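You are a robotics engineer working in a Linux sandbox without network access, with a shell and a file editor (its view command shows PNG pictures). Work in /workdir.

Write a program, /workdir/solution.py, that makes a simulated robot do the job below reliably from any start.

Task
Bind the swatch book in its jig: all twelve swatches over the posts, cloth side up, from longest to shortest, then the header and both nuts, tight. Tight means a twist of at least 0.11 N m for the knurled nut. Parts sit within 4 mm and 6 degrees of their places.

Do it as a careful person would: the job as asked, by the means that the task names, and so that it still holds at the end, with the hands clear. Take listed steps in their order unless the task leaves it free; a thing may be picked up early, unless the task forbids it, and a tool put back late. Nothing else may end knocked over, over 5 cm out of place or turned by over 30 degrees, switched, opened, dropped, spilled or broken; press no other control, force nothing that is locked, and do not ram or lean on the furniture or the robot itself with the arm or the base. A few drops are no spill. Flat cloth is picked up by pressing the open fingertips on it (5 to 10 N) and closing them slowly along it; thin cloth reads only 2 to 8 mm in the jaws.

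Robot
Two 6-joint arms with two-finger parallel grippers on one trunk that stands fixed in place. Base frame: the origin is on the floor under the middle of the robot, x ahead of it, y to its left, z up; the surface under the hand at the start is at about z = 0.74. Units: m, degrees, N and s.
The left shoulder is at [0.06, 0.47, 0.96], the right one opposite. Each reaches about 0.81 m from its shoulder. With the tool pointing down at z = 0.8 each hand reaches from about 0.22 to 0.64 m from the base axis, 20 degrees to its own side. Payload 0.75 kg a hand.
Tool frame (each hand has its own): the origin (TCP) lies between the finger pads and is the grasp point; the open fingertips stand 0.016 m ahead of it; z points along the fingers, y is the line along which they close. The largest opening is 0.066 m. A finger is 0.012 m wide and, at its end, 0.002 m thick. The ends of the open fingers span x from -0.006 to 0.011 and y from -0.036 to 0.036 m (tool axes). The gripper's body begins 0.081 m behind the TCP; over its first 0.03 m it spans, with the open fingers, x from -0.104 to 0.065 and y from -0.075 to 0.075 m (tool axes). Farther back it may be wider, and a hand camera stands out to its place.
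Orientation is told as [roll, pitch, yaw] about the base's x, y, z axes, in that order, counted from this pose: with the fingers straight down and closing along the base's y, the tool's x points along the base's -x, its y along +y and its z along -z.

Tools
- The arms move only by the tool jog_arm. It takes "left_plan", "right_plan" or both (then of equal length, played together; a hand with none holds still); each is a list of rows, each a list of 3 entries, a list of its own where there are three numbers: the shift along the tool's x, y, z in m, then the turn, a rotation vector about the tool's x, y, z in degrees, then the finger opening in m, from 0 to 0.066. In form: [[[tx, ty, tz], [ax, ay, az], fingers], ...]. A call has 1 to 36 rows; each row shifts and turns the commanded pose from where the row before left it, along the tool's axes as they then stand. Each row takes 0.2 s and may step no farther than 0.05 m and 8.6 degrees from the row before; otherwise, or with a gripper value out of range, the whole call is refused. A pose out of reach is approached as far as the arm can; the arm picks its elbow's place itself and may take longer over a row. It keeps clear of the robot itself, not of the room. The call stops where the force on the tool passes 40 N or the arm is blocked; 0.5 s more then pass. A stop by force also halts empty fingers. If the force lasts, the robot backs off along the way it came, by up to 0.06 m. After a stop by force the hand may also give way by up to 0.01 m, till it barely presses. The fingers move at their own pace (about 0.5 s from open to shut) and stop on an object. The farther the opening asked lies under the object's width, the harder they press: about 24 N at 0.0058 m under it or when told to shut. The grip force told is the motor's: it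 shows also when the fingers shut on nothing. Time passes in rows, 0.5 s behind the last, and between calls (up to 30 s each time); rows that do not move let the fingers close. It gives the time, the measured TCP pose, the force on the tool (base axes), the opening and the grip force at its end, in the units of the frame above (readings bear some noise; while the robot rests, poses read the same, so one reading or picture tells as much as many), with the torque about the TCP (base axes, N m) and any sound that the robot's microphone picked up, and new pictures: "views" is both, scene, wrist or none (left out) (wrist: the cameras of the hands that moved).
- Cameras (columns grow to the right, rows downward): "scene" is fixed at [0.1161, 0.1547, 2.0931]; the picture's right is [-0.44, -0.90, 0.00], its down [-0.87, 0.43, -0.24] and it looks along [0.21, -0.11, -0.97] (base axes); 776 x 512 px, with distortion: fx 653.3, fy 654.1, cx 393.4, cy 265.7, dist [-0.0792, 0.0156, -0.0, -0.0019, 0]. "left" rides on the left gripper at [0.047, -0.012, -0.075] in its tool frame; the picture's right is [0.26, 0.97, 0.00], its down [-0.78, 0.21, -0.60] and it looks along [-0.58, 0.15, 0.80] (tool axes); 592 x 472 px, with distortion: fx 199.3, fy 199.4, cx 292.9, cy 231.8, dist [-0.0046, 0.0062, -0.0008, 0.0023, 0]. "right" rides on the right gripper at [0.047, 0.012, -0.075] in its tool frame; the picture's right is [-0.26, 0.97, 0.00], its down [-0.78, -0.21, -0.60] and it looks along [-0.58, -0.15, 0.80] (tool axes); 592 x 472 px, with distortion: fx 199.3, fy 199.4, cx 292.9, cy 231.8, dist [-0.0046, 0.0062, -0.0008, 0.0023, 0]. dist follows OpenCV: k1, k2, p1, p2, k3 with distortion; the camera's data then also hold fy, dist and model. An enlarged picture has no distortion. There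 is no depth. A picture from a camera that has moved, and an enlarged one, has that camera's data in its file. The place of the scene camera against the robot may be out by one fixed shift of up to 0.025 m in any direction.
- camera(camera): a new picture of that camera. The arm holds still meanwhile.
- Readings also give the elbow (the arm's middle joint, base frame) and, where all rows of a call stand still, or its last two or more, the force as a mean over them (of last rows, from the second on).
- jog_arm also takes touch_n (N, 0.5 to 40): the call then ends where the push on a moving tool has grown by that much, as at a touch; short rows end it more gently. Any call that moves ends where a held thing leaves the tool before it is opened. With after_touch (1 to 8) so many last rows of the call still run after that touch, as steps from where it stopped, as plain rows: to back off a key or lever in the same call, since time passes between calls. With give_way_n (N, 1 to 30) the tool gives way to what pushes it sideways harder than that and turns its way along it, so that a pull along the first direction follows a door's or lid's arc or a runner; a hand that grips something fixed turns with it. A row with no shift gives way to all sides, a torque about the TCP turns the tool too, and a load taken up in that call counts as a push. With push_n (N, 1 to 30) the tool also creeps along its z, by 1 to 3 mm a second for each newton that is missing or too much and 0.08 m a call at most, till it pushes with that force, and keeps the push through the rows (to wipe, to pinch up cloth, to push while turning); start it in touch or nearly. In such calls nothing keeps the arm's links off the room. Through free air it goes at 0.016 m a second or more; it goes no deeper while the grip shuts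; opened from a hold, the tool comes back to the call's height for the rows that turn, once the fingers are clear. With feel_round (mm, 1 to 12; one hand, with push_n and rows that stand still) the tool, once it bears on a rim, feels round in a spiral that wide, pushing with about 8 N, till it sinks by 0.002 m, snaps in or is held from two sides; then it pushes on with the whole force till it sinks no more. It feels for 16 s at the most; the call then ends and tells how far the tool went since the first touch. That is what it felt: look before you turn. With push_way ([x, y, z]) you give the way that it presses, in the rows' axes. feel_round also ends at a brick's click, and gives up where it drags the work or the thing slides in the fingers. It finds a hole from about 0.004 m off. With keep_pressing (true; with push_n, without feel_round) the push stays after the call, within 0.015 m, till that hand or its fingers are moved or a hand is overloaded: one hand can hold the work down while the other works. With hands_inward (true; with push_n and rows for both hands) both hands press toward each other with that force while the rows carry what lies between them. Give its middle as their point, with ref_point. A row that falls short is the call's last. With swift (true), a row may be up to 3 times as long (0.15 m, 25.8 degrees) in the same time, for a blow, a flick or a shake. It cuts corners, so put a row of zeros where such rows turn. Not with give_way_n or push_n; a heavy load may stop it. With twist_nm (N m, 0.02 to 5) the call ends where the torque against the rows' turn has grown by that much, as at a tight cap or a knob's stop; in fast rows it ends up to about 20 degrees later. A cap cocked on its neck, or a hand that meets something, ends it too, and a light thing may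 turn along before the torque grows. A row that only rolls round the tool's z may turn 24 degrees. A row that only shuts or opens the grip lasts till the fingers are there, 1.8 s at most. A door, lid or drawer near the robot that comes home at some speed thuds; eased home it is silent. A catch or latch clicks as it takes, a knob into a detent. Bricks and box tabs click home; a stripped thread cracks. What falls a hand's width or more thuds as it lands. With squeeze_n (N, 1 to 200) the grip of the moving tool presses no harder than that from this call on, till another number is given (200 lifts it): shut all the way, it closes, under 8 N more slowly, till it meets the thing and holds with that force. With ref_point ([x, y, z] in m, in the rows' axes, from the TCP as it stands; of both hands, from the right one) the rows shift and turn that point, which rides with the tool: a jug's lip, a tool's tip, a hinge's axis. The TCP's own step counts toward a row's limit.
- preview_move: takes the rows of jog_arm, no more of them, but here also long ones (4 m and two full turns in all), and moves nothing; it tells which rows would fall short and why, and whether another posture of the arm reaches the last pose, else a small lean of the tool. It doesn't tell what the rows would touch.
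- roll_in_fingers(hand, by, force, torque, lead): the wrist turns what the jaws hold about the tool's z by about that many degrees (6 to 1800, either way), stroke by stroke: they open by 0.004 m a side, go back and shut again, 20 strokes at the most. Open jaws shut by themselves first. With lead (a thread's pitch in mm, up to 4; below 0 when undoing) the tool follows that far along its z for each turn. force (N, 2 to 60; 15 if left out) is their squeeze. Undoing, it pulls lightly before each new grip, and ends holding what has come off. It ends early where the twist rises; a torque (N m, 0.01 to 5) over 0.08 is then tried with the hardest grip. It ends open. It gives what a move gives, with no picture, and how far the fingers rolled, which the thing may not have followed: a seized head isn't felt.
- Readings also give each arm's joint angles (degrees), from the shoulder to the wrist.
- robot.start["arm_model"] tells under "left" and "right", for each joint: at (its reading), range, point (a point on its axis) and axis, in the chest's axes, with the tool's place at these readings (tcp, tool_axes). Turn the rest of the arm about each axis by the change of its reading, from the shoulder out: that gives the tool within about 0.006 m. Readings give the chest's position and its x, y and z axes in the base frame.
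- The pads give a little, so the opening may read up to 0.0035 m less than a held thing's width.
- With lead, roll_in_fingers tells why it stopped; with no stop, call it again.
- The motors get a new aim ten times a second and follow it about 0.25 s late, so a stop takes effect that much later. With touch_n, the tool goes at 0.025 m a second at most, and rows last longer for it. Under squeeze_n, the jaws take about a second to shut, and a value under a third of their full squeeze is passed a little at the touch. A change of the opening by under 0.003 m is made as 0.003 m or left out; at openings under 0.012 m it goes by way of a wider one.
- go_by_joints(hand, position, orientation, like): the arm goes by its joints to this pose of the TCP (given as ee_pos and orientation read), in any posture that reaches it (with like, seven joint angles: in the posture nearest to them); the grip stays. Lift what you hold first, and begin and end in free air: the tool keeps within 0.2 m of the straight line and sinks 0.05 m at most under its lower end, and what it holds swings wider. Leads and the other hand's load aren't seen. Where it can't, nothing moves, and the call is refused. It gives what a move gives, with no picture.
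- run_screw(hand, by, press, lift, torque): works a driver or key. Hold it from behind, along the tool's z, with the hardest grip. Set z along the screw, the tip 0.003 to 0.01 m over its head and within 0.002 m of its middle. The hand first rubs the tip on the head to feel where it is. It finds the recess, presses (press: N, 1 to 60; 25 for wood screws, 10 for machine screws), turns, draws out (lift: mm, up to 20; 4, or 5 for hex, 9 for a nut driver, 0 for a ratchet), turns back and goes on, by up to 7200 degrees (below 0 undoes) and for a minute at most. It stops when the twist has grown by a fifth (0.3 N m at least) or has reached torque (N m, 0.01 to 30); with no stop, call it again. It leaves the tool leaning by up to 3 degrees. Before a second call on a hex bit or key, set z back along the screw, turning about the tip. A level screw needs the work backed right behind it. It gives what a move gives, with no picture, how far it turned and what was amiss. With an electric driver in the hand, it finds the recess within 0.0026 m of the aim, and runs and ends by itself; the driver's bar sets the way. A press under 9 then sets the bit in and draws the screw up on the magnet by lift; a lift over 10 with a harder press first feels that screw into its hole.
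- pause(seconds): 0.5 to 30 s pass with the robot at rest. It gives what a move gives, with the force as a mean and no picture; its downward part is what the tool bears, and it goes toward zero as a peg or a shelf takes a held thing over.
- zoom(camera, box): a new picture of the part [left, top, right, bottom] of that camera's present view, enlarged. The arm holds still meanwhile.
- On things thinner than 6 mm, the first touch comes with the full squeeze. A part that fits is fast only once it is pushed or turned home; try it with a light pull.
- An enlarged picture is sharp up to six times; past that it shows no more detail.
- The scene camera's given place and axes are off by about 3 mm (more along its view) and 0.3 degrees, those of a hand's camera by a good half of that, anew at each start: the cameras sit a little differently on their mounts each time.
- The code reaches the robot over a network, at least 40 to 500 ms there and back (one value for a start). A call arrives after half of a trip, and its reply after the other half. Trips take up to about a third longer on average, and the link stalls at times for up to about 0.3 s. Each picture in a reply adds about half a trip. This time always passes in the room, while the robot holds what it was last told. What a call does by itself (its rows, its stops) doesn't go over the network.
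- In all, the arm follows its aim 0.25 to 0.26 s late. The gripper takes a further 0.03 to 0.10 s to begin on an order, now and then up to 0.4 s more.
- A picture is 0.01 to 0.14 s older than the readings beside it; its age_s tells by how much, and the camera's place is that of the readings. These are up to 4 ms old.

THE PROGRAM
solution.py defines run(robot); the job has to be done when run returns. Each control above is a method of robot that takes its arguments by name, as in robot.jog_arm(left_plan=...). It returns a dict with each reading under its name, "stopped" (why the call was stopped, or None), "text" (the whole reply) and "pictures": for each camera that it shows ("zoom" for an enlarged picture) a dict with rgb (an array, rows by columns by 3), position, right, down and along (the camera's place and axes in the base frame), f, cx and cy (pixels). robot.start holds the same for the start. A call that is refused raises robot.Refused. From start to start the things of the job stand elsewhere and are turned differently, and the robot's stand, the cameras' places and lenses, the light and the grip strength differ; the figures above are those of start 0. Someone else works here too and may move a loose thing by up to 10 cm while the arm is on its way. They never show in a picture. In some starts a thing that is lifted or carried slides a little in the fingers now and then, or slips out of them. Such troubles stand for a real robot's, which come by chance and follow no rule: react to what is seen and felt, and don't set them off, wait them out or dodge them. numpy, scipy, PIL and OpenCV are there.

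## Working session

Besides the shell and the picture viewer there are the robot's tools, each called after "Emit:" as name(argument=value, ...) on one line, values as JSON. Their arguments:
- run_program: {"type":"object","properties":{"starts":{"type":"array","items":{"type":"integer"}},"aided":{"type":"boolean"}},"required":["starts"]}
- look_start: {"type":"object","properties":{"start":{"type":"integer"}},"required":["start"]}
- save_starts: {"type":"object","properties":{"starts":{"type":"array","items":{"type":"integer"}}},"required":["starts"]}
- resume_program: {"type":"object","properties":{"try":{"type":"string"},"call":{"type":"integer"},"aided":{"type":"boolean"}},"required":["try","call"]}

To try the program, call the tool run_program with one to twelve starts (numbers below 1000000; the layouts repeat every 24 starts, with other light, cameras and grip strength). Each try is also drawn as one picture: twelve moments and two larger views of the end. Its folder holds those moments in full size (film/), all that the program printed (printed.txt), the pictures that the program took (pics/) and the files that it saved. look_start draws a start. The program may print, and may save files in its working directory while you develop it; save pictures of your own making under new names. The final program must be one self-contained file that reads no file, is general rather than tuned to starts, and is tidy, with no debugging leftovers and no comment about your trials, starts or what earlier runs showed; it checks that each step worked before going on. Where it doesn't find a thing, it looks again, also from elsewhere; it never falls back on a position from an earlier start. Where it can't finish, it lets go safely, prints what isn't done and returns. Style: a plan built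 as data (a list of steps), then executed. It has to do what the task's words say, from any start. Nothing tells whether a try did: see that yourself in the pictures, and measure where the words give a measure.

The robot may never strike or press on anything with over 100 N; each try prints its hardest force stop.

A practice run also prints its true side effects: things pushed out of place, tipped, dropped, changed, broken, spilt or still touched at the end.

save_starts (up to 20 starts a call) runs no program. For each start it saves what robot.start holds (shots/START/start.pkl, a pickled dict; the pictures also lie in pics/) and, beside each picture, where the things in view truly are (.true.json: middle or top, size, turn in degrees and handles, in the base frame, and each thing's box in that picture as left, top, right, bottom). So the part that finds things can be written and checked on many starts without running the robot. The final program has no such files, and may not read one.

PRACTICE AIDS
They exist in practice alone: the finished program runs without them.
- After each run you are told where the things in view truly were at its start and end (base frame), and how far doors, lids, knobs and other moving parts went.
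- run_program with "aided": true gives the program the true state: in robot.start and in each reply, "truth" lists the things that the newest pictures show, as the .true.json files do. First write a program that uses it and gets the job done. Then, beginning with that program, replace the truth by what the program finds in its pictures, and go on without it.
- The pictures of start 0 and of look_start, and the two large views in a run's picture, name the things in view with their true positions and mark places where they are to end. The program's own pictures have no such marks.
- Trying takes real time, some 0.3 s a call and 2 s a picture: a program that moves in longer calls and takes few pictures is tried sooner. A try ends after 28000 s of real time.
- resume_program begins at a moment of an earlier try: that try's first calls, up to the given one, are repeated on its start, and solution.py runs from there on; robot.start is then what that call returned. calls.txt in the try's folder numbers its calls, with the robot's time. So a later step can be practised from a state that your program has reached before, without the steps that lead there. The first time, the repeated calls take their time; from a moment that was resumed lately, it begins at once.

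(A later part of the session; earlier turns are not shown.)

View /tmp/m.png

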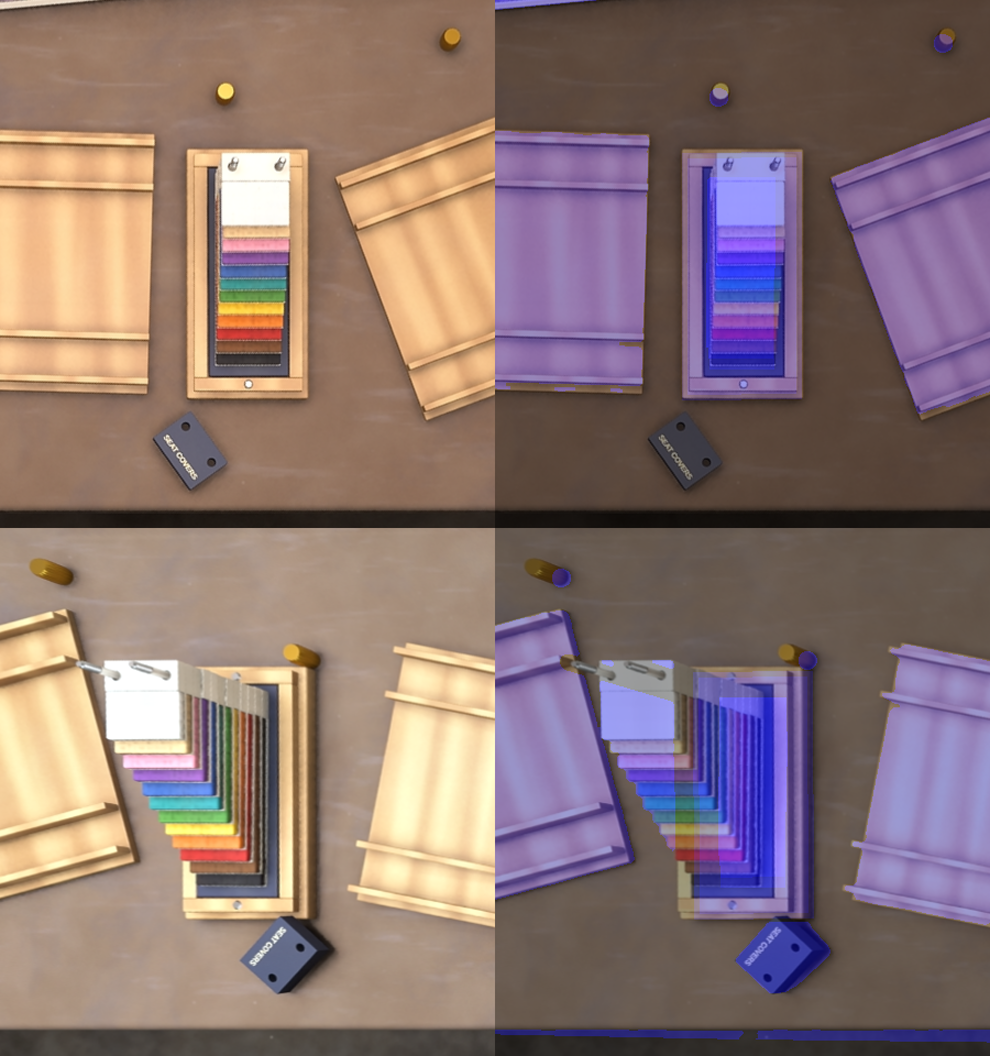

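```bash
cd /workdir; grep -n -B12 -A22 "held thing left" runs/027_start51/notes.txt | cut -c1-170 | grep -v settle; for s in 53 65; do echo == $s; grep -E "STEP (screw|tight|retight|check)|NUT|TURN|SUNK|TIGHTENED|!!!!|LEG the (l|r)" runs/027_start$s/notes.txt | awk '/NUT/{n=$0; sub(/.*NUT /,"",n); gsub(/to go /,"",n); gsub(/\[1\. 1\.\]/,"",n); next} /TURN/{t=$0; sub(/.*TURN /,"",t); print t " <- " n; next} {print}' | cut -c1-160 > /tmp/n$s.txt; done; cat /tmp/n53.txt | head -75
```

```text
178-199 t289    lowered [ 0.  -0.2 -0.9]
179-200 t289   inspect [-0.1  0.1 -0. ] [-0.2 -0.5 -0.4] [1.   1.   0.32 0.  ] [0.71 0.89 1.   0.  ] at [524.4  76.5 779. ] yaw -0.2 tilt [-0.4  0.2]
180-200 t289   DEPTH swatch 4 left 0 58.0 58.9 [-0.1 -0. ]
181-203 t292   stack swatch 4 [ 0.2  0.  -0.3] [ 0.1 -0.5 -0.2] [1.   1.   0.43 0.  ] [0.75 0.91 1.   0.  ]
182-203 t292 ==== STEP put swatch 5 over the posts 0
183-203 t292 == LEG swatch 5 right cost 0.6 lean 0 [ 469.9 -256.4  759. ] yaw 20.4 tilt [-0.  0.] STOP [326.2 -58.2 745. ] yaw -45.0 tilt [0. 0.]
184-206 t303   refit swatch 5 [ 0.5  0.3 -0.3] [-0.  -0.4  0. ] [1.   1.   0.48 0.  ] [1. 1. 1. 0.]
185-207 t305   down [-0.2 -0.8 -0.1] [0.  0.1 0. ] [ 0.4 -0.7  0.1]
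186-208 t305   refit swatch 5 [ 0.3 -0.2  0.2] [-0.1 -0.5 -0. ] [1.   1.   0.48 0.  ] [1.   1.   0.97 0.  ]
187-209 t306   down [-0.3 -0.1 -1. ] [-0.1  0.  -0. ] [0.3 0.  1. ]
188-210 t308   grip 56.9 29.1 [ 0.1 -0.6 -0. ]
189-212 t309   inspect [-1.   0.1 -0.1] [-0.1 -0.4 -0.1] [1.   1.   0.33 0.  ] [1. 1. 1. 0.] at [ 469.4 -256.9  787.9] yaw 20.2 tilt [-0.2 -0. ]
190:213 t314 !!!! Stopped('stopped in row 19 (right hand): the held thing left the tool; the commanded pose is now the measured one')
191-225 t325   moved swatch 5 [323.2 -57.3 745. ] yaw -44.8 tilt [-0.  0.]
192-225 t325 ==== STEP put swatch 5 over the posts 1
193-225 t325 == LEG swatch 5 left cost 0.2 lean 10 [323.2 -57.3 745. ] yaw -44.8 tilt [-0.  0.] 
194-227 t337   refit swatch 5 [ 0.6  0.1 -0.3] [ 0.2 -0.4  0.1] [1.   1.   0.48 0.  ] [1. 1. 1. 0.]
195-228 t339   down [-1.2  2.7  0.9] [-0.1 -0.  -0.2] [ 2.8  1.  -0.7]
196-229 t339   refit swatch 5 [-0.2 -0.2 -0.2] [ 0.2 -0.5 -0. ] [1.  1.  0.5 0. ] [1. 1. 1. 0.]
197-230 t340   down [-1.9  0.5 -2.6] [-0.1 -0.3 -0.1] [ 1.4 -0.6  2.9]
198-231 t342   grip 56.9 29.0 [ 1.2 -1.   2.9]
199-233 t343   inspect [-0.1  0.1 -0. ] [ 0.4 -0.3  0. ] [1.   1.   0.33 0.  ] [1.   1.   0.95 0.  ] at [323.6 -58.3 769.7] yaw -44.9 tilt [-0.5 -0.3]
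200-236 t348   inspect [-0.  0. -0.] [ 0.  -0.1  0. ] [1.   1.   0.32 0.  ] [1. 1. 1. 0.] at [498.   74.5 823.6] yaw -0.1 tilt [-0.1 -0.2]
201-236 t348    post score 1.41 fall 56
202-236 t348    post score 1.38 fall 47
203-236 t348   posts [0.  1.3 0.3]
207-240 t353    lowered [-0.7 -0.5 -0.5]
208-241 t353   inspect [ 0. -0.  0.] [0.1 0.1 0.1] [1.   1.   0.32 0.  ] [0.79 1.   0.95 0.  ] at [523.8  76.2 829.8] yaw 0.2 tilt [ 0.4 -0.3]
209-241 t353   DEPTH swatch 5 left 0 8.0 8.3 [-0.8 -0.5]
210-242 t355    lowered [-0.1 -1.3  1.5]
211-243 t355   inspect [-0.   0.  -0.1] [-0.2 -0.3 -0.2] [1.   1.   0.35 0.  ] [0.79 0.91 0.95 0.  ] at [524.4  75.8 822.9] yaw -0.4 tilt [ 0.  -0.1]
212-243 t355   DEPTH swatch 5 left 0 17.0 15.3 [-0.1 -0.9]
== 53
== 65
411 t541 ==== STEP screw the left nut down 0
411 t541 == LEG the left nut left cost 0.4 lean 33 [618.5 118.3 756. ] yaw 0.0 tilt [-0.  0.] 
426 t557   SUNK 0 [-0.5 -0.5  3. ] hand [-0.7 -0.5  3.9]
90 of 90 0.11 free roll 0.065 [-0.1  1.  -0.4] 16.0 <- 
120 of 121 0.06 free roll 0.020 [-0.8 -1.6 -0.4] 15.8 <- [1.1 0.  6.5] 5.8  [0.96 0.89] ([0.528, 0.041, 0.838], 42.0, 0)
120 of 120 0.06 free roll 0.074 [-0.9 -2.   1.9] 16.0 <- [ 1.3 -0.6  6.1] 5.4  [1.   0.89] ([0.527, 0.041, 0.838], -78.0, 0)
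120 of 120 0.06 free roll 0.029 [-0.7 -1.6 -0.4] 15.6 <- [0.9 0.4 5.8] 5.1  [0.96 0.93] ([0.527, 0.041, 0.837], 161.0, 0)
120 of 120 0.06 free roll 0.019 [-1.1 -1.2  0.5] 15.8 <- [ 0.8 -0.   5.6] 4.8  [1.   0.82] ([0.528, 0.04, 0.837], 41.0, 0)
120 of 120 0.06 free roll 0.003 [-0.8 -1.5 -0.3] 16.0 <- [ 1.1 -0.1  5.1] 4.4  [0.96 0.89] ([0.527, 0.041, 0.837], -78.0, 0)
120 of 120 0.06 free roll 0.020 [-0.5 -1.   0.6] 15.6 <- [ 1.1 -0.1  4.8] 4.1  [0.96 0.89] ([0.527, 0.041, 0.836], 161.0, 0)
120 of 120 0.06 free roll -0.001 [-0.2 -0.9  0.6] 16.0 <- [ 0.9 -0.7  4.5] 3.7  [1.   0.86] ([0.528, 0.04, 0.836], 40.0, 0)
120 of 120 0.06 free roll 0.019 [-0.8  0.1 -0.4] 16.0 <- [ 0.7 -0.8  4.3] 3.4  [1.   0.93] ([0.528, 0.04, 0.836], -79.0, 0)
120 of 120 0.06 free roll -0.005 [-1.3 -0.3 -0.7] 15.6 <- [ 1.  -0.7  3.8] 3.1  [0.96 0.93] ([0.527, 0.04, 0.835], 161.0, 0)
120 of 120 0.06 free roll 0.051 [ 0.1 -0.7  1. ] 16.0 <- [ 0.5 -0.9  3.7] 2.7  [1.   0.86] ([0.527, 0.041, 0.835], 40.0, 0)
121 of 121 0.06 free roll 0.008 [-0.7  0.6  0.6] 15.8 <- [ 0.6 -0.8  3.3] 2.4  [0.96 1.  ] ([0.527, 0.041, 0.835], -79.0, 0)
120 of 120 0.06 free roll 0.068 [-0.9 -1.6  0.1] 15.6 <- [ 0.8 -0.3  2. ] 2.1  [0.96 1.  ] ([0.527, 0.041, 0.834], 158.0, 0)
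120 of 120 0.06 free roll 0.015 [-0.5 -0.6  0.3] 16.0 <- [ 0.9 -0.8  1.7] 1.7   ([0.527, 0.041, 0.834], 39.0, 0)
120 of 120 0.06 free roll 0.014 [-0.6 -1.3  1.9] 15.6 <- [ 0.7 -0.7  1.3] 1.4  [0.96 0.82] ([0.527, 0.041, 0.834], -81.0, 0)
121 of 120 0.06 free roll 0.059 [-0.6  1.1 -0.6] 15.6 <- [ 0.7 -0.7  1. ] 1.1  [1.   0.96] ([0.527, 0.041, 0.833], 155.0, 0)
120 of 120 0.06 free roll 0.005 [1.7 1.8 0.7] 16.0 <- [-1.3 -1.5  1.6] 0.7  [0.96 0.96] ([0.527, 0.041, 0.833], 38.0, 0)
41 of 40 0.06 free roll 0.045 [0.2 1.9 0.3] 16.0 <- [-1. -0.  1.] 0.4  [0.92 0.89] ([0.527, 0.041, 0.833], -80.0, 0)
40 of 40 0.06 free roll 0.147 [ 0.4 -0.7  1.4] 15.8 <- [ 0.3 -0.3  0.3] 0.3  [1.   0.93] ([0.527, 0.041, 0.833], -120.0, 0)
41 of 40 0.06 free roll 0.118 [ 0.9  0.5 -0.7] 15.6 <- [-0.8  0.1  0.7] 0.2  [1.   0.89] ([0.527, 0.041, 0.833], -163.0, 0)
39 of 40 0.06 free roll -0.077 [0.  1.5 0.2] 15.4 <- [-0.8 -0.1  0.7] 0.1  [0.96 0.86] ([0.527, 0.041, 0.832], 155.0, 0)
7 of 40 0.06 STIFF roll 0.066 [-1.1 -0.   0.2] 15.6 <- [ 0.9 -0.6 -0.1] -0.0  [0.92 0.93] ([0.527, 0.041, 0.832], 120.0, 0)
553 t814 ==== STEP tighten the left nut 0
28 of 28 0.2 free roll 0.029 [-0.7  1.6  1.2] 15.2 <- [-0.5 -0.2  0.4] -0.1  [0.92 0.79] ([0.527, 0.041, 0.832], 113.0, 0)
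28 of 28 0.2 free roll -0.008 [-0.6  0.6  1.4] 15.8 <- [ 0.6 -0.6  0.1] -0.1  [1.   0.96] ([0.528, 0.04, 0.832], 111.0, 0)
27 of 28 0.2 free roll -0.049 [-0.4 -1.  -0.1] 16.0 <- [ 0.7 -0.7  0. ] -0.2  [0.96 0.93] ([0.528, 0.039, 0.832], 109.0, 0)
12 of 28 0.14 STIFF roll -0.045 [-1.8  0.6  0.3] 15.4 <- [-0.3 -0.3  0.5] -0.3  [1.   0.89] ([0.528, 0.039, 0.832], 105.0, 0)
27 of 28 0.11 free roll -0.051 [ 0.3  0.6 -1.5] 16.0 <- [-0.3 -0.3  0.5] -0.3  [1.   0.93] ([0.528, 0.039, 0.832], 106.0, 0)
27 of 28 0.08 free roll -0.102 [-0.8  0.7  0.9] 16.0 <- [ 0.8 -0.7  0.1] -0.4  [0.96 0.96] ([0.528, 0.039, 0.832], 105.0, 0)
591 t862   TIGHTENED 0.00014796362192666043
591 t862 ==== STEP screw the right nut down 0
591 t862 == LEG the right nut right cost 1.3 lean 36 [ 639.  -118.6  756. ] yaw 0.0 tilt [-0.  0.] 
608 t887   SUNK 0 [-1.2  0.5  3.5] hand [-1.3  0.4  3.6]
90 of 90 0.11 free roll 0.095 [-0.5 -0.6  0.1] 15.6 <- [ 0.4 -0.7  0.1] -0.5  [0.88 0.96] ([0.529, 0.039, 0.832], 104.0, 0)
100 of 100 0.06 free roll 0.088 [ 0.4  1.2 -4.9] 15.6 <- [2.6 1.  4.9] 5.7  [0.83 0.96] ([0.527, -0.001, 0.838], -178.0, 0)
100 of 100 0.06 free roll 0.057 [ 0.2 -0.2  2. ] 15.6 <- [2.7 1.  4.6] 4.9  [1.   0.93] ([0.527, 0.0, 0.838], 82.0, 0)
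101 of 100 0.06 free roll 0.059 [-0.4  1.4 -1.1] 16.0 <- [2.3 1.  4.3] 4.6  [0.75 1.  ] ([0.528, 0.001, 0.838], -20.0, 0)
100 of 100 0.06 free roll 0.094 [ 0.4  0.7 -0.1] 16.0 <- [2.5 0.9 4. ] 4.3   ([0.528, 0.001, 0.837], -122.0, 0)
101 of 100 0.06 free roll 0.097 [ 0.3 -0.  -1.2] 15.8 <- [2.1 0.7 4. ] 4.0  [0.92 0.96] ([0.528, 0.001, 0.837], 137.0, 0)
100 of 100 0.06 free roll 0.083 [-0.   0.8 -1.2] 15.6 <- [2.2 1.  3.6] 3.7  [0.83 0.96] ([0.528, 0.001, 0.837], 38.0, 0)
100 of 100 0.06 free roll -0.023 [-0.2  0.7  1.2] 15.6 <- [2.3 0.7 3.4] 3.4  [0.92 1.  ] ([0.528, 0.001, 0.836], -61.0, 0)
101 of 100 0.06 free roll 0.057 [-0.7  2.6 -2. ] 16.0 <- [2.5 0.9 3. ] 3.2  [0.92 0.96] ([0.528, 0.001, 0.836], -163.0, 0)
101 of 100 0.06 free roll 0.063 [0.1 0.5 0.8] 16.0 <- [2.3 0.9 2.7] 2.9  [0.96 1.  ] ([0.527, 0.001, 0.836], 95.0, 0)
101 of 100 0.06 free roll 0.116 [ 0.7 -0.2  1. ] 15.8 <- [2.3 0.8 2.5] 2.6  [0.96 1.  ] ([0.527, 0.001, 0.836], -6.0, 0)
101 of 100 0.06 free roll -0.010 [ 0.3 -1.1  2.2] 15.4 <- [2.2 0.9 2.2] 2.3  [1.   0.96] ([0.528, 0.0, 0.835], -106.0, 0)
101 of 100 0.06 free roll 0.058 [0.3 0.8 1.5] 15.6 <- [2.  0.8 2.1] 2.0  [0.88 0.89] ([0.528, -0.001, 0.835], 155.0, 0)
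100 of 100 0.06 free roll 0.019 [0.4 0.6 1.7] 15.6 <- [2.4 1.  1.6] 1.8  [0.92 1.  ] ([0.528, 0.0, 0.835], 52.0, 0)
101 of 100 0.06 free roll -0.014 [0.2 0.4 0.4] 16.0 <- [2.5 1.  1.2] 1.5  [0.92 1.  ] ([0.528, -0.001, 0.834], -50.0, 0)
101 of 100 0.06 free roll 0.039 [-0.7  0.5  0.2] 15.8 <- [2.5 0.9 1. ] 1.2  [0.92 1.  ] ([0.529, -0.001, 0.834], -150.0, 0)
101 of 100 0.06 free roll 0.007 [0.  0.8 0.3] 15.4 <- [2.6 1.  0.7] 0.9  [0.92 1.  ] ([0.528, 0.0, 0.834], 112.0, 0)
101 of 100 0.06 free roll 0.058 [-0.3 -0.4  2. ] 15.6 <- [2.5 1.  0.5] 0.6  [0.96 1.  ] ([0.528, 0.0, 0.834], 11.0, 0)
40 of 40 0.06 free roll 0.078 [-1.1 -0.   0.4] 15.6 <- [ 0.9 -1.   1.1] 0.4  [1.   0.93] ([0.528, 0.001, 0.833], -93.0, 0)
41 of 40 0.06 free roll 0.119 [-0.5 -0.6  0.4] 15.6 <- [ 1.  -0.9  1. ] 0.3  [0.88 0.96] ([0.527, 0.001, 0.833], -135.0, 0)
41 of 40 0.06 free roll 0.118 [ 0.8  0.7 -0.3] 15.4 <- [-1.1 -0.2  1.7] 0.1  [0.83 0.93] ([0.527, 0.001, 0.833], -176.0, 0)
40 of 40 0.06 free roll 0.143 [ 0.6  1.7 -0.3] 15.6 <- [-1.5 -0.1  1.7] 0.3  [1.   0.93] ([0.527, 0.001, 0.833], 147.0, 0)
41 of 40 0.06 free roll 0.134 [ 1.2  0.7 -0.6] 15.6 <- [-1.2 -0.3  1.5] 0.3  [0.96 0.96] ([0.527, 0.001, 0.833], 109.0, 0)
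41 of 40 0.06 free roll 0.107 [1.3 0.1 1.5] 15.2 <- [-1.3 -0.2  1.5] 0.2  [0.96 0.96] ([0.527, 0.001, 0.833], 73.0, 0)
41 of 40 0.06 free roll 0.193 [0.3 1.4 1.2] 15.6 <- [-0.8 -0.3  1.2] 0.1  [1.   0.96] ([0.527, 0.001, 0.833], 33.0, 0)
41 of 40 0.06 free roll 0.151 [1.2 0.2 0.6] 15.8 <- [-1.1 -0.3  1.1] -0.0  [0.88 0.89] ([0.527, 0.001, 0.833], -8.0, 0)
40 of 40 0.06 free roll 0.059 [ 1.5 -0.5  1.9] 15.6 <- [-0.3 -0.6  0.7] -0.1  [1.   0.93] ([0.527, 0.001, 0.832], -48.0, 0)
13 of 40 0.06 STIFF roll -0.074 [-1.5  0.5 -0.2] 15.8 <- [ 0.9 -0.9  0.2] -0.2  [0.88 0.96] ([0.528, 0.001, 0.832], -88.0, 0)
777 t1168 ==== STEP tighten the right nut 0
28 of 28 0.2 free roll -0.020 [-0.  -2.4  1.8] 15.6 <- [ 0.1 -0.4  0.5] -0.3  [0.96 0.93] ([0.527, 0.001, 0.832], -102.0, 0)
28 of 28 0.2 free roll -0.030 [-0.7 -0.7 -0.8] 16.0 <- [ 1.2 -1.   0.1] -0.4  [1.   0.93] ([0.528, -0.001, 0.832], -109.0, 0)
11 of 28 0.2 STIFF roll -0.038 [ 0.  -0.5  0. ] 15.6 <- [ 1.2 -0.9  0. ] -0.4   ([0.528, -0.001, 0.832], -112.0, 0)
28 of 28 0.14 free roll -0.058 [-0.6 -1.9  0.5] 16.0 <- [ 1.5 -1.1 -0.1] -0.5  [0.96 0.93] ([0.528, 0.0, 0.832], -112.0, 0)
13 of 28 0.11 STIFF roll 0.003 [ 1.5 -0.5  0.2] 15.6 <- [ 1.5 -0.9 -0.1] -0.5  [0.96 1.  ] ([0.528, -0.001, 0.832], -118.0, 0)
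28 of 28 0.08 free roll -0.051 [-0.8 -2.3  0.4] 16.0 <- [ 1.5 -1.  -0.1] -0.6   ([0.529, 0.0, 0.832], -117.0, 0)
824 t1226 !!!! Trouble('the header is not to be seen')
834 t1234 ==== STEP tighten the right nut 1
27 of 28 0.2 free roll -0.150 [-1.2  0.1 -0.8] 16.0 <- [ 1.5 -0.9 -0.1] -0.7  [0.96 1.  ] ([0.528, -0.001, 0.832], -119.0, 0)
27 of 28 0.2 free roll -0.112 [-1.3 -0.6  1.3] 15.8 <- [ 1.6 -1.  -0.1] -0.7   ([0.528, -0.001, 0.832], -120.0, 0)
```

```bash
cd /workdir; grep -B3 "header is not" runs/027_start53/notes.txt | cut -c1-150;  for s in 53 65; do grep " header \[" runs/027_start$s/notes.txt | grep -v "the header" | sed 's/.*\] \[\([^]]*\)\] \[\([^]]*\)\]$/\1 \2/' | awk '{printf "%s/%s/%s ", $2,$3,$4}'; echo; done;  grep -vE "^(12[01]|10[01]) of" /tmp/n65.txt | cut -c1-140
```

```text
820 t1220    settle 0 [ 0.1 -1.3  0.2] 0.1
822 t1224   TURN 28 of 28 0.08 free roll -0.051 [-0.8 -2.3  0.4] 16.0
824 t1226   header [0.5 0.1 0.6] [ 0.2 -0.1 -1.4] [0.   0.68] [0.   0.58]
824 t1226 !!!! Trouble('the header is not to be seen')
1./0.71/0.94 0.88/0.7/0.98 0.88/0.79/0.97 0.88/0.61/0.97 0.88/0.61/0.98 0.86/0.65/0.98 0.86/0.59/0.98 0.86/0.62/0.96 0.86/0.6/0.98 0.86/0.71/0.96 0.86/0.64/0.96 0.86/0.83/0.96 0.86/0.75/0.96 0.85/0.67/0.96 0.86/0.58/0.95 0.85/0.75/0.96 0.86/0.67/0.96 0.74/0.8/0.88 0.71/0.83/0.96 0.74/0.83/0.9 0.73/0.83/0.92 0.73/0.73/0.94 0.88/0.92/0.95 0.73/0.75/0.96 0.71/0.92/0.98 0.67/0.71/1. 0.73/0.71/0.96 0.7/0.57/1. 0.88/0.75/0.98 0.7/0.8/1. 0.73/0.71/0.96 0.64/0./0.95 0.65/0.75/0.91 0.74/0./0.96 0.76/0./0.92 0.7/0./0.91 0.76/0./0.92 0.76/0./0.92 0.76/0.17/0.94 0.71/0./0.91 0.76/0./0.94 0.73/0./0.92 0.76/0./0.92 0.76/0./0.92 0.74/0./0.92 0.68/0./0.89 0.74/0./0.92 0.67/0./0.91 0.67/0./0.91 0.68/0./0.91 0.74/0./0.92 0.73/0./1. 0.73/0./1. 0.71/0./1. 0.71/0./1.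 0.73/0./1. 0.73/0./1. 0.71/0./1. 0.73/0./1. 0.73/0./1. 0.73/0./1. 0.73/0./1. 0.71/0./1. 0.76/0./1. 0.7/0./1. 0.7/0./0.98 0.7/0./1. 0.68/0./1. 0.7/0./1. 0.71/0./1. 0.71/0./1. 0.68/0./0.58 0.7/0./1. 0.7/0./1. 0.68/0./1. 0.7/0./1. 0.7/0./1. 0.7/0./1. 0.68/0./1. 0.76/0./1. 0.73/0./1. 0.67/0./0.93 0.62/0./1. 0.73/0./1. 0.68/0./0.96 0.68/0./0.93 0.62/0./0.95 
0.95/0.71/0.98 0.86/0.67/1. 0.88/0.75/0.98 0.86/0.8/1. 0.86/0.67/0.98 0.86/0.67/0.98 0.86/0.67/1. 0.85/0.83/0.98 0.86/0.83/1. 0.83/0.75/0.98 0.85/0.83/1. 0.85/0.92/1. 0.85/0.75/1. 0.82/0.75/0.96 0.83/0.75/0.98 0.83/0.92/0.98 0.82/0.83/0.98 0.64/0.83/1. 0.67/0.67/1. 0.68/0.73/1. 0.67/1./1. 0.67/0.75/1. 0.89/0.75/0.98 0.68/0.75/1. 0.7/1./1. 0.64/1./0.98 0.88/0.75/0.98 0.7/1./0.98 0.88/0.67/0.97 0.68/1./0.98 0.89/0.67/0.97 0.7/1./1. 0.61/1./1. 0.67/0./0.93 0.86/0.5/0.98 0.68/0.57/0.96 0.68/0.5/0.91 0.68/0.4/0.96 0.7/0.4/0.91 0.68/0./0.93 0.65/0./0.95 0.68/0.33/0.89 0.64/0./0.95 0.65/0./0.95 0.68/0./0.93 0.68/0./0.96 0.62/0./0.95 0.67/0./0.95 0.58/0./0.97 0.59/0./0.95 0.61/0./0.98 0.68/0./0.96 0.7/0./1. 0.64/0./1. 0.68/0./1. 0.7/0./1. 0.68/0./1. 0.62/0./1. 0.7/0./1. 0.67/0./1. 0.68/0./1. 0.67/0./1. 0.7/0./1. 0.7/0./1. 0.7/0./1. 0.71/0./1. 0.73/0./1. 0.65/0./0.98 0.58/0./1. 0.74/0./0.96 0.67/0./0.98 0.67/0./1. 0.64/0./0.98 
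54 t88 == LEG the right nut left cost 8.0 lean 48 [675.9  96.4 756. ] yaw 0.0 tilt [ 0. -0.] STOP [680. 320. 756.] yaw 30.0 tilt [0. 0.]
514 t716 ==== STEP screw the left nut down 0
514 t716 == LEG the left nut left cost 0.0 lean 24 [576.2 203.  756. ] yaw 0.0 tilt [ 0. -0.] 
528 t732   SUNK 0 [-0.9  1.5  0.5] hand [-1.4  1.4  0.7]
530 t738   SUNK 1.3 [-1.9  0.9  0.4] hand [-3.   1.1  1.4]
532 t744   SUNK 2.0 [-1.9 -0.6  3. ] hand [-2.6 -0.7  3.9]
90 of 90 0.11 free roll 0.052 [-0.  -0.3 -0.4] 16.0 <- 
41 of 40 0.06 free roll 0.074 [ 0.3 -1.6 -0.3] 16.0 <- [0.  0.3 0.4] 0.4  [1.   0.89] ([0.579, 0.14, 0.833], 152.0, 0)
40 of 40 0.06 free roll 0.085 [ 0.2 -1.2  0.7] 16.0 <- [ 0.  -0.4  0.3] 0.3  [1.   0.82] ([0.579, 0.14, 0.833], 112.0, 0)
40 of 40 0.06 free roll 0.085 [-0.3 -1.5  0.7] 15.6 <- [ 0.1 -0.4  0.2] 0.2  [1.   0.93] ([0.579, 0.14, 0.833], 71.0, 0)
40 of 40 0.06 free roll -0.042 [ 0.1 -1.6 -0.1] 15.6 <- [ 0.3 -0.8 -0. ] 0.1  [1.   0.89] ([0.579, 0.139, 0.832], 30.0, 0)
1 of 40 0.06 STIFF roll -0.062 [1.  0.1 0.9] 15.6 <- [ 0.5 -0.8 -0.1] -0.0  [1.   0.86] ([0.579, 0.139, 0.832], -11.0, 0)
647 t976 ==== STEP tighten the left nut 0
28 of 28 0.2 free roll -0.019 [-1.1 -1.6  0.9] 15.6 <- [ 0.3 -0.8  0.1] -0.0  [1.   0.93] ([0.579, 0.14, 0.832], -13.0, 0)
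8 of 28 0.2 STIFF roll -0.009 [-0.1 -0.   0.2] 15.6 <- [ 0.6 -0.9 -0.2] -0.1  [0.96 0.93] ([0.578, 0.139, 0.832], -22.0, 0)
11 of 28 0.2 STIFF roll -0.057 [-0.   0.7 -0.5] 15.6 <- [ 0.5 -0.9 -0. ] -0.1  [0.96 0.96] ([0.578, 0.14, 0.832], -22.0, 0)
5 of 28 0.14 STIFF roll 0.072 [-0.3  0.4 -0.7] 15.6 <- [ 0.4 -1.   0. ] -0.2  [0.96 1.  ] ([0.579, 0.14, 0.832], -23.0, 0)
27 of 28 0.11 free roll -0.089 [-1.2 -1.4 -0.3] 16.0 <- [ 0.3 -0.9  0.1] -0.2  [0.96 0.86] ([0.578, 0.141, 0.832], -22.0, 0)
5 of 28 0.08 STIFF roll 0.067 [-0.1  0.2 -0.1] 15.6 <- [ 0.4 -1.  -0.1] -0.3  [1.   0.96] ([0.578, 0.139, 0.832], -24.0, 0)
695 t1026   TIGHTENED -0.0005872348776308697
695 t1026 ==== STEP screw the right nut down 0
695 t1026 == LEG the right nut left cost 0.3 lean 33 [681.3 319.1 755.8] yaw 30.0 tilt [0. 0.] 
711 t1045   SUNK 0 [-0.6 -0.4  3.7] hand [-1.  -0.7  4.1]
90 of 90 0.11 free roll 0.081 [-0.4 -0.5 -1.1] 16.0 <- [ 1.  -1.8 -0.6] -0.3  [0.92 0.96] ([0.579, 0.14, 0.832], -23.0, 0)
41 of 40 0.06 free roll 0.095 [-0.1 -1.5  0.9] 15.6 <- [ 1.1 -0.8  0.5] 0.4  [0.96 0.93] ([0.579, 0.1, 0.833], -111.0, 0)
41 of 40 0.06 free roll 0.080 [ 0.4  0.7 -0.1] 15.3 <- [-1.  -0.6  1.3] 0.3  [1.   0.93] ([0.579, 0.1, 0.833], -152.0, 0)
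41 of 40 0.06 free roll 0.098 [0.6 0.2 0.1] 15.3 <- [-0.9 -0.7  1.1] 0.2  [1.   0.86] ([0.579, 0.1, 0.833], 167.0, 0)
40 of 40 0.06 free roll -0.098 [-0.7 -0.9  0.8] 15.3 <- [-0.1 -0.7  0.7] 0.1  [1.   0.96] ([0.579, 0.1, 0.832], 126.0, 0)
4 of 40 0.06 STIFF roll 0.024 [1.8 1.8 1.6] 15.3 <- [-0.3 -0.6  0.8] -0.1  [1.   0.93] ([0.578, 0.099, 0.832], 89.0, 0)
839 t1296 ==== STEP tighten the right nut 0
27 of 28 0.2 free roll -0.142 [-0.7 -1.7  0.9] 15.6 <- [ 1.2 -0.7  0.1] -0.1  [0.96 0.89] ([0.578, 0.101, 0.832], 88.0, 0)
27 of 28 0.2 free roll -0.105 [-0.6 -0.6 -1.2] 15.6 <- [ 1.4 -0.7 -0.1] -0.1  [1.   0.96] ([0.578, 0.099, 0.832], 71.0, 0)
27 of 28 0.2 free roll -0.165 [-0.1 -0.7  0.5] 15.6 <- [ 1.3 -0.6  0. ] -0.2  [1.   0.96] ([0.578, 0.099, 0.832], 68.0, 0)
27 of 28 0.14 free roll -0.132 [-0.5 -0.8 -0.8] 15.6 <- [ 1.4 -0.8 -0. ] -0.3  [1.   0.79] ([0.578, 0.099, 0.832], 67.0, 0)
23 of 28 0.11 STIFF roll -0.069 [ 0.5 -1.3  0.4] 15.6 <- [ 0.5 -0.6  0.4] -0.4  [1.   0.96] ([0.578, 0.099, 0.832], 66.0, 0)
2 of 28 0.08 STIFF roll -0.010 [-0.4  1.8 -0.3] 16.0 <- [ 1.  -0.8  0.1] -0.4  [1.   0.96] ([0.579, 0.099, 0.832], 67.0, 0)
878 t1345   TIGHTENED -1.7890443655965704e-06
878 t1345 ==== STEP retighten the left nut 0
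27 of 28 0.2 free roll -0.099 [-1.  -1.1 -1.1] 16.0 <- [-0.1 -1.   0.4] -0.3  [0.96 0.79] ([0.578, 0.141, 0.832], -22.0, 0)
13 of 28 0.14 STIFF roll -0.026 [0.9 0.2 1.2] 15.6 <- [ 0.6 -1.1 -0.2] -0.3   ([0.578, 0.139, 0.832], -26.0, 0)
27 of 28 0.11 free roll -0.094 [-1.2 -0.2 -2.1] 16.0 <- [ 0.1 -0.9  0.2] -0.4  [1.   0.89] ([0.579, 0.14, 0.832], -27.0, 0)
12 of 28 0.08 STIFF roll 0.045 [ 0.3 -0.3  0.3] 15.6 <- [ 0.2 -0.9  0.2] -0.5  [1.   0.96] ([0.579, 0.139, 0.832], -29.0, 0)
911 t1382   TIGHTENED -0.0010317516969697155
911 t1382 ==== STEP check the book 0
```

```bash
cd /workdir; ls; ls src dev; wc -l src/*.py; cat dev/build.sh; cat dev/t_all.py; cat dev/dbg.py
```

```text
__pycache__
dev
pics
runs
shots
solution.py
src
start0
dev:
ba.py
build.sh
calfit.py
dbg.py
fits.py
jdata.py
jl.py
kin.py
lib0.py
mont.py
nutopt.py
nutsearch.py
pic.py
replay.py
s0.bin
s3.bin
sol.py
synth.py
t_all.py
t_cal.py
t_nut.py
t_nut2.py
t_nut3.py
t_pick.py
t_shape.py
t_survey.py
tables.py
vis.py

src:
a_geometry.py
b_view.py
c_arm.py
d_parts.py
e_survey.py
f_calibrate.py
g_route.py
h_carry.py
i_nuts.py
j_job.py
  114 src/a_geometry.py
  183 src/b_view.py
  311 src/c_arm.py
  294 src/d_parts.py
  247 src/e_survey.py
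  105 src/f_calibrate.py
  278 src/g_route.py
  213 src/h_carry.py
  142 src/i_nuts.py
  163 src/j_job.py
 2050 total
#!/bin/bash
# usage: build.sh [test file] [state file] -> solution.py
cd /workdir; cat src/*.py > solution.py
if [ -n "$1" ]; then cat dev/dbg.py "$1" >> solution.py; fi
if [ -n "$2" ]; then echo "BLOB = '$(base64 -w0 $2)'" >> solution.py; fi
cat src/*.py dev/dbg.py > dev/sol.py
python3 -m py_compile solution.py

_Job, _attempt, _run = Job, attempt, run
def attempt(job, step, *a):
    if step.what.startswith(('screw', 'put swatch 1 ', 'put the header', 'tighten')): freeze(job.arms, job.table)
    ok = _attempt(job, step, *a); dump(); return ok
def run(robot):
    try: _run(Spy(robot))
    finally: dump(); print('calls', STATE['n'], 'time', STATE['t'])
# ---- development only
import pickle, traceback
np.set_printoptions(precision=4, suppress=True, linewidth=200)
LOG = []; STATE = {'n': 0, 't': 0, 'pics': 0}; FITS = []
NOTES = []
class Spy:
    def __init__(s, robot):
        s._r = robot; s.start = robot.start; s.Refused = robot.Refused; s.truth = robot.start.get('truth')
    def __getattr__(s, name):
        def call(**k):
            r = getattr(s._r, name)(**k); STATE['n'] += 1; STATE['t'] = r.get('time', STATE['t'])
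            LOG.append((STATE['n'], name, k, {a: (b if a != 'pictures' else {c: {x: y for x, y in p.items() if x != 'rgb'} for c, p in b.items()}) for a, b in r.items()}))
            STATE['pics'] += len(r.get('pictures') or {})
            if r.get('truth'): s.truth = r['truth']
            if 'heard' in r.get('text', '') or 'sound' in r.get('text', ''): note('SOUND', [l for l in r['text'].split('\n') if 'heard' in l or 'sound' in l])
            return r
        return call
def note(*a):
    NOTES.append('%d t%.0f ' % (STATE['n'], STATE['t']) + ' '.join(str(x) for x in a))
def dump(**more):
    pickle.dump(LOG, open('log.pkl', 'wb')); open('notes.txt', 'w').write('\n'.join(NOTES) + '\n')
    pickle.dump(FITS, open('fits.pkl', 'wb'))
    if more: pickle.dump(more, open('more.pkl', 'wb'))
def mm(v): return np.round(np.array(v) * 1000, 1)
def show(T): return '%s yaw %.1f tilt %s' % (mm(T[:3, 3]), heading(T) / DEG, np.round(T[:2, 2] / DEG, 1))
def dshow(d): return '%s %s' % (mm(d[:3]), np.round(np.array(d[3:]) / DEG, 1))
def freeze(arms, table):
    import zlib
    A = [{k: v for k, v in a.__dict__.items() if k not in ('robot', 'reply', 'lens', 'held')} for a in arms]
    B = {k: v for k, v in table.__dict__.items() if k not in ('robot', 'swatches', 'header', 'nuts', 'parts')}
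    L = [{k: v for k, v in a.lens.__dict__.items() if k not in ('img',)} for a in arms]
    held = [table.parts.index(a.held) if a.held else None for a in arms]
    open('state_%d.bin' % STATE['n'], 'wb').write(zlib.compress(pickle.dumps((A, B, L, held, [p.__dict__ for p in table.parts]))))
def thaw(robot, blob):
    import zlib, base64
    A, B, L, held, P = pickle.loads(zlib.decompress(base64.b64decode(blob)))
    table = Table(robot); table.__dict__.update(B); arms = []
    for p, d in zip(table.parts, P): p.__dict__.update(d)
    for a, l, h in zip(A, L, held):
        arm = Arm.__new__(Arm); arm.__dict__.update(a); arm.robot = robot
        arm.lens = View.__new__(View); arm.lens.__dict__.update(l); arm.held = None if h is None else table.parts[h]; arms.append(arm)
    return arms, table

def _record(name):
    import zlib
    inner = globals()[name]
    def wrapped(view, part, *a, **k):
        item = dict(n=STATE['n'], pic=STATE['pics'], name=name, T=view.T.copy(), covered=zlib.compress(view.covered.tobytes()), hand=getattr(view, 'hand', None),
                    part=(part.kind, part.name, part.length, part.thick) if isinstance(part, Part) else part, a=a, k=k)
        r = inner(view, part, *a, **k); item['result'] = r.T if isinstance(r, Fit) else r; FITS.append(item)
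        return r
    globals()[name] = wrapped
for _n in ('locate', 'fit_posts'):
    if _n in globals(): _record(_n)

PROOF = [0.14, 0.11, 0.08]
def TRUE_NUT(arm):
    L = [t for t in (getattr(arm.robot, 'truth', None) or []) if t['name'].startswith('knurled')]
    L = sorted(L, key=lambda t: np.hypot(t['centre'][0] - arm.pose[0, 3] - .011, t['centre'][1] - arm.pose[1, 3] - .005))
    return (L[0]['centre'], L[0]['yaw'], L[0]['tilt']) if L else ''
```

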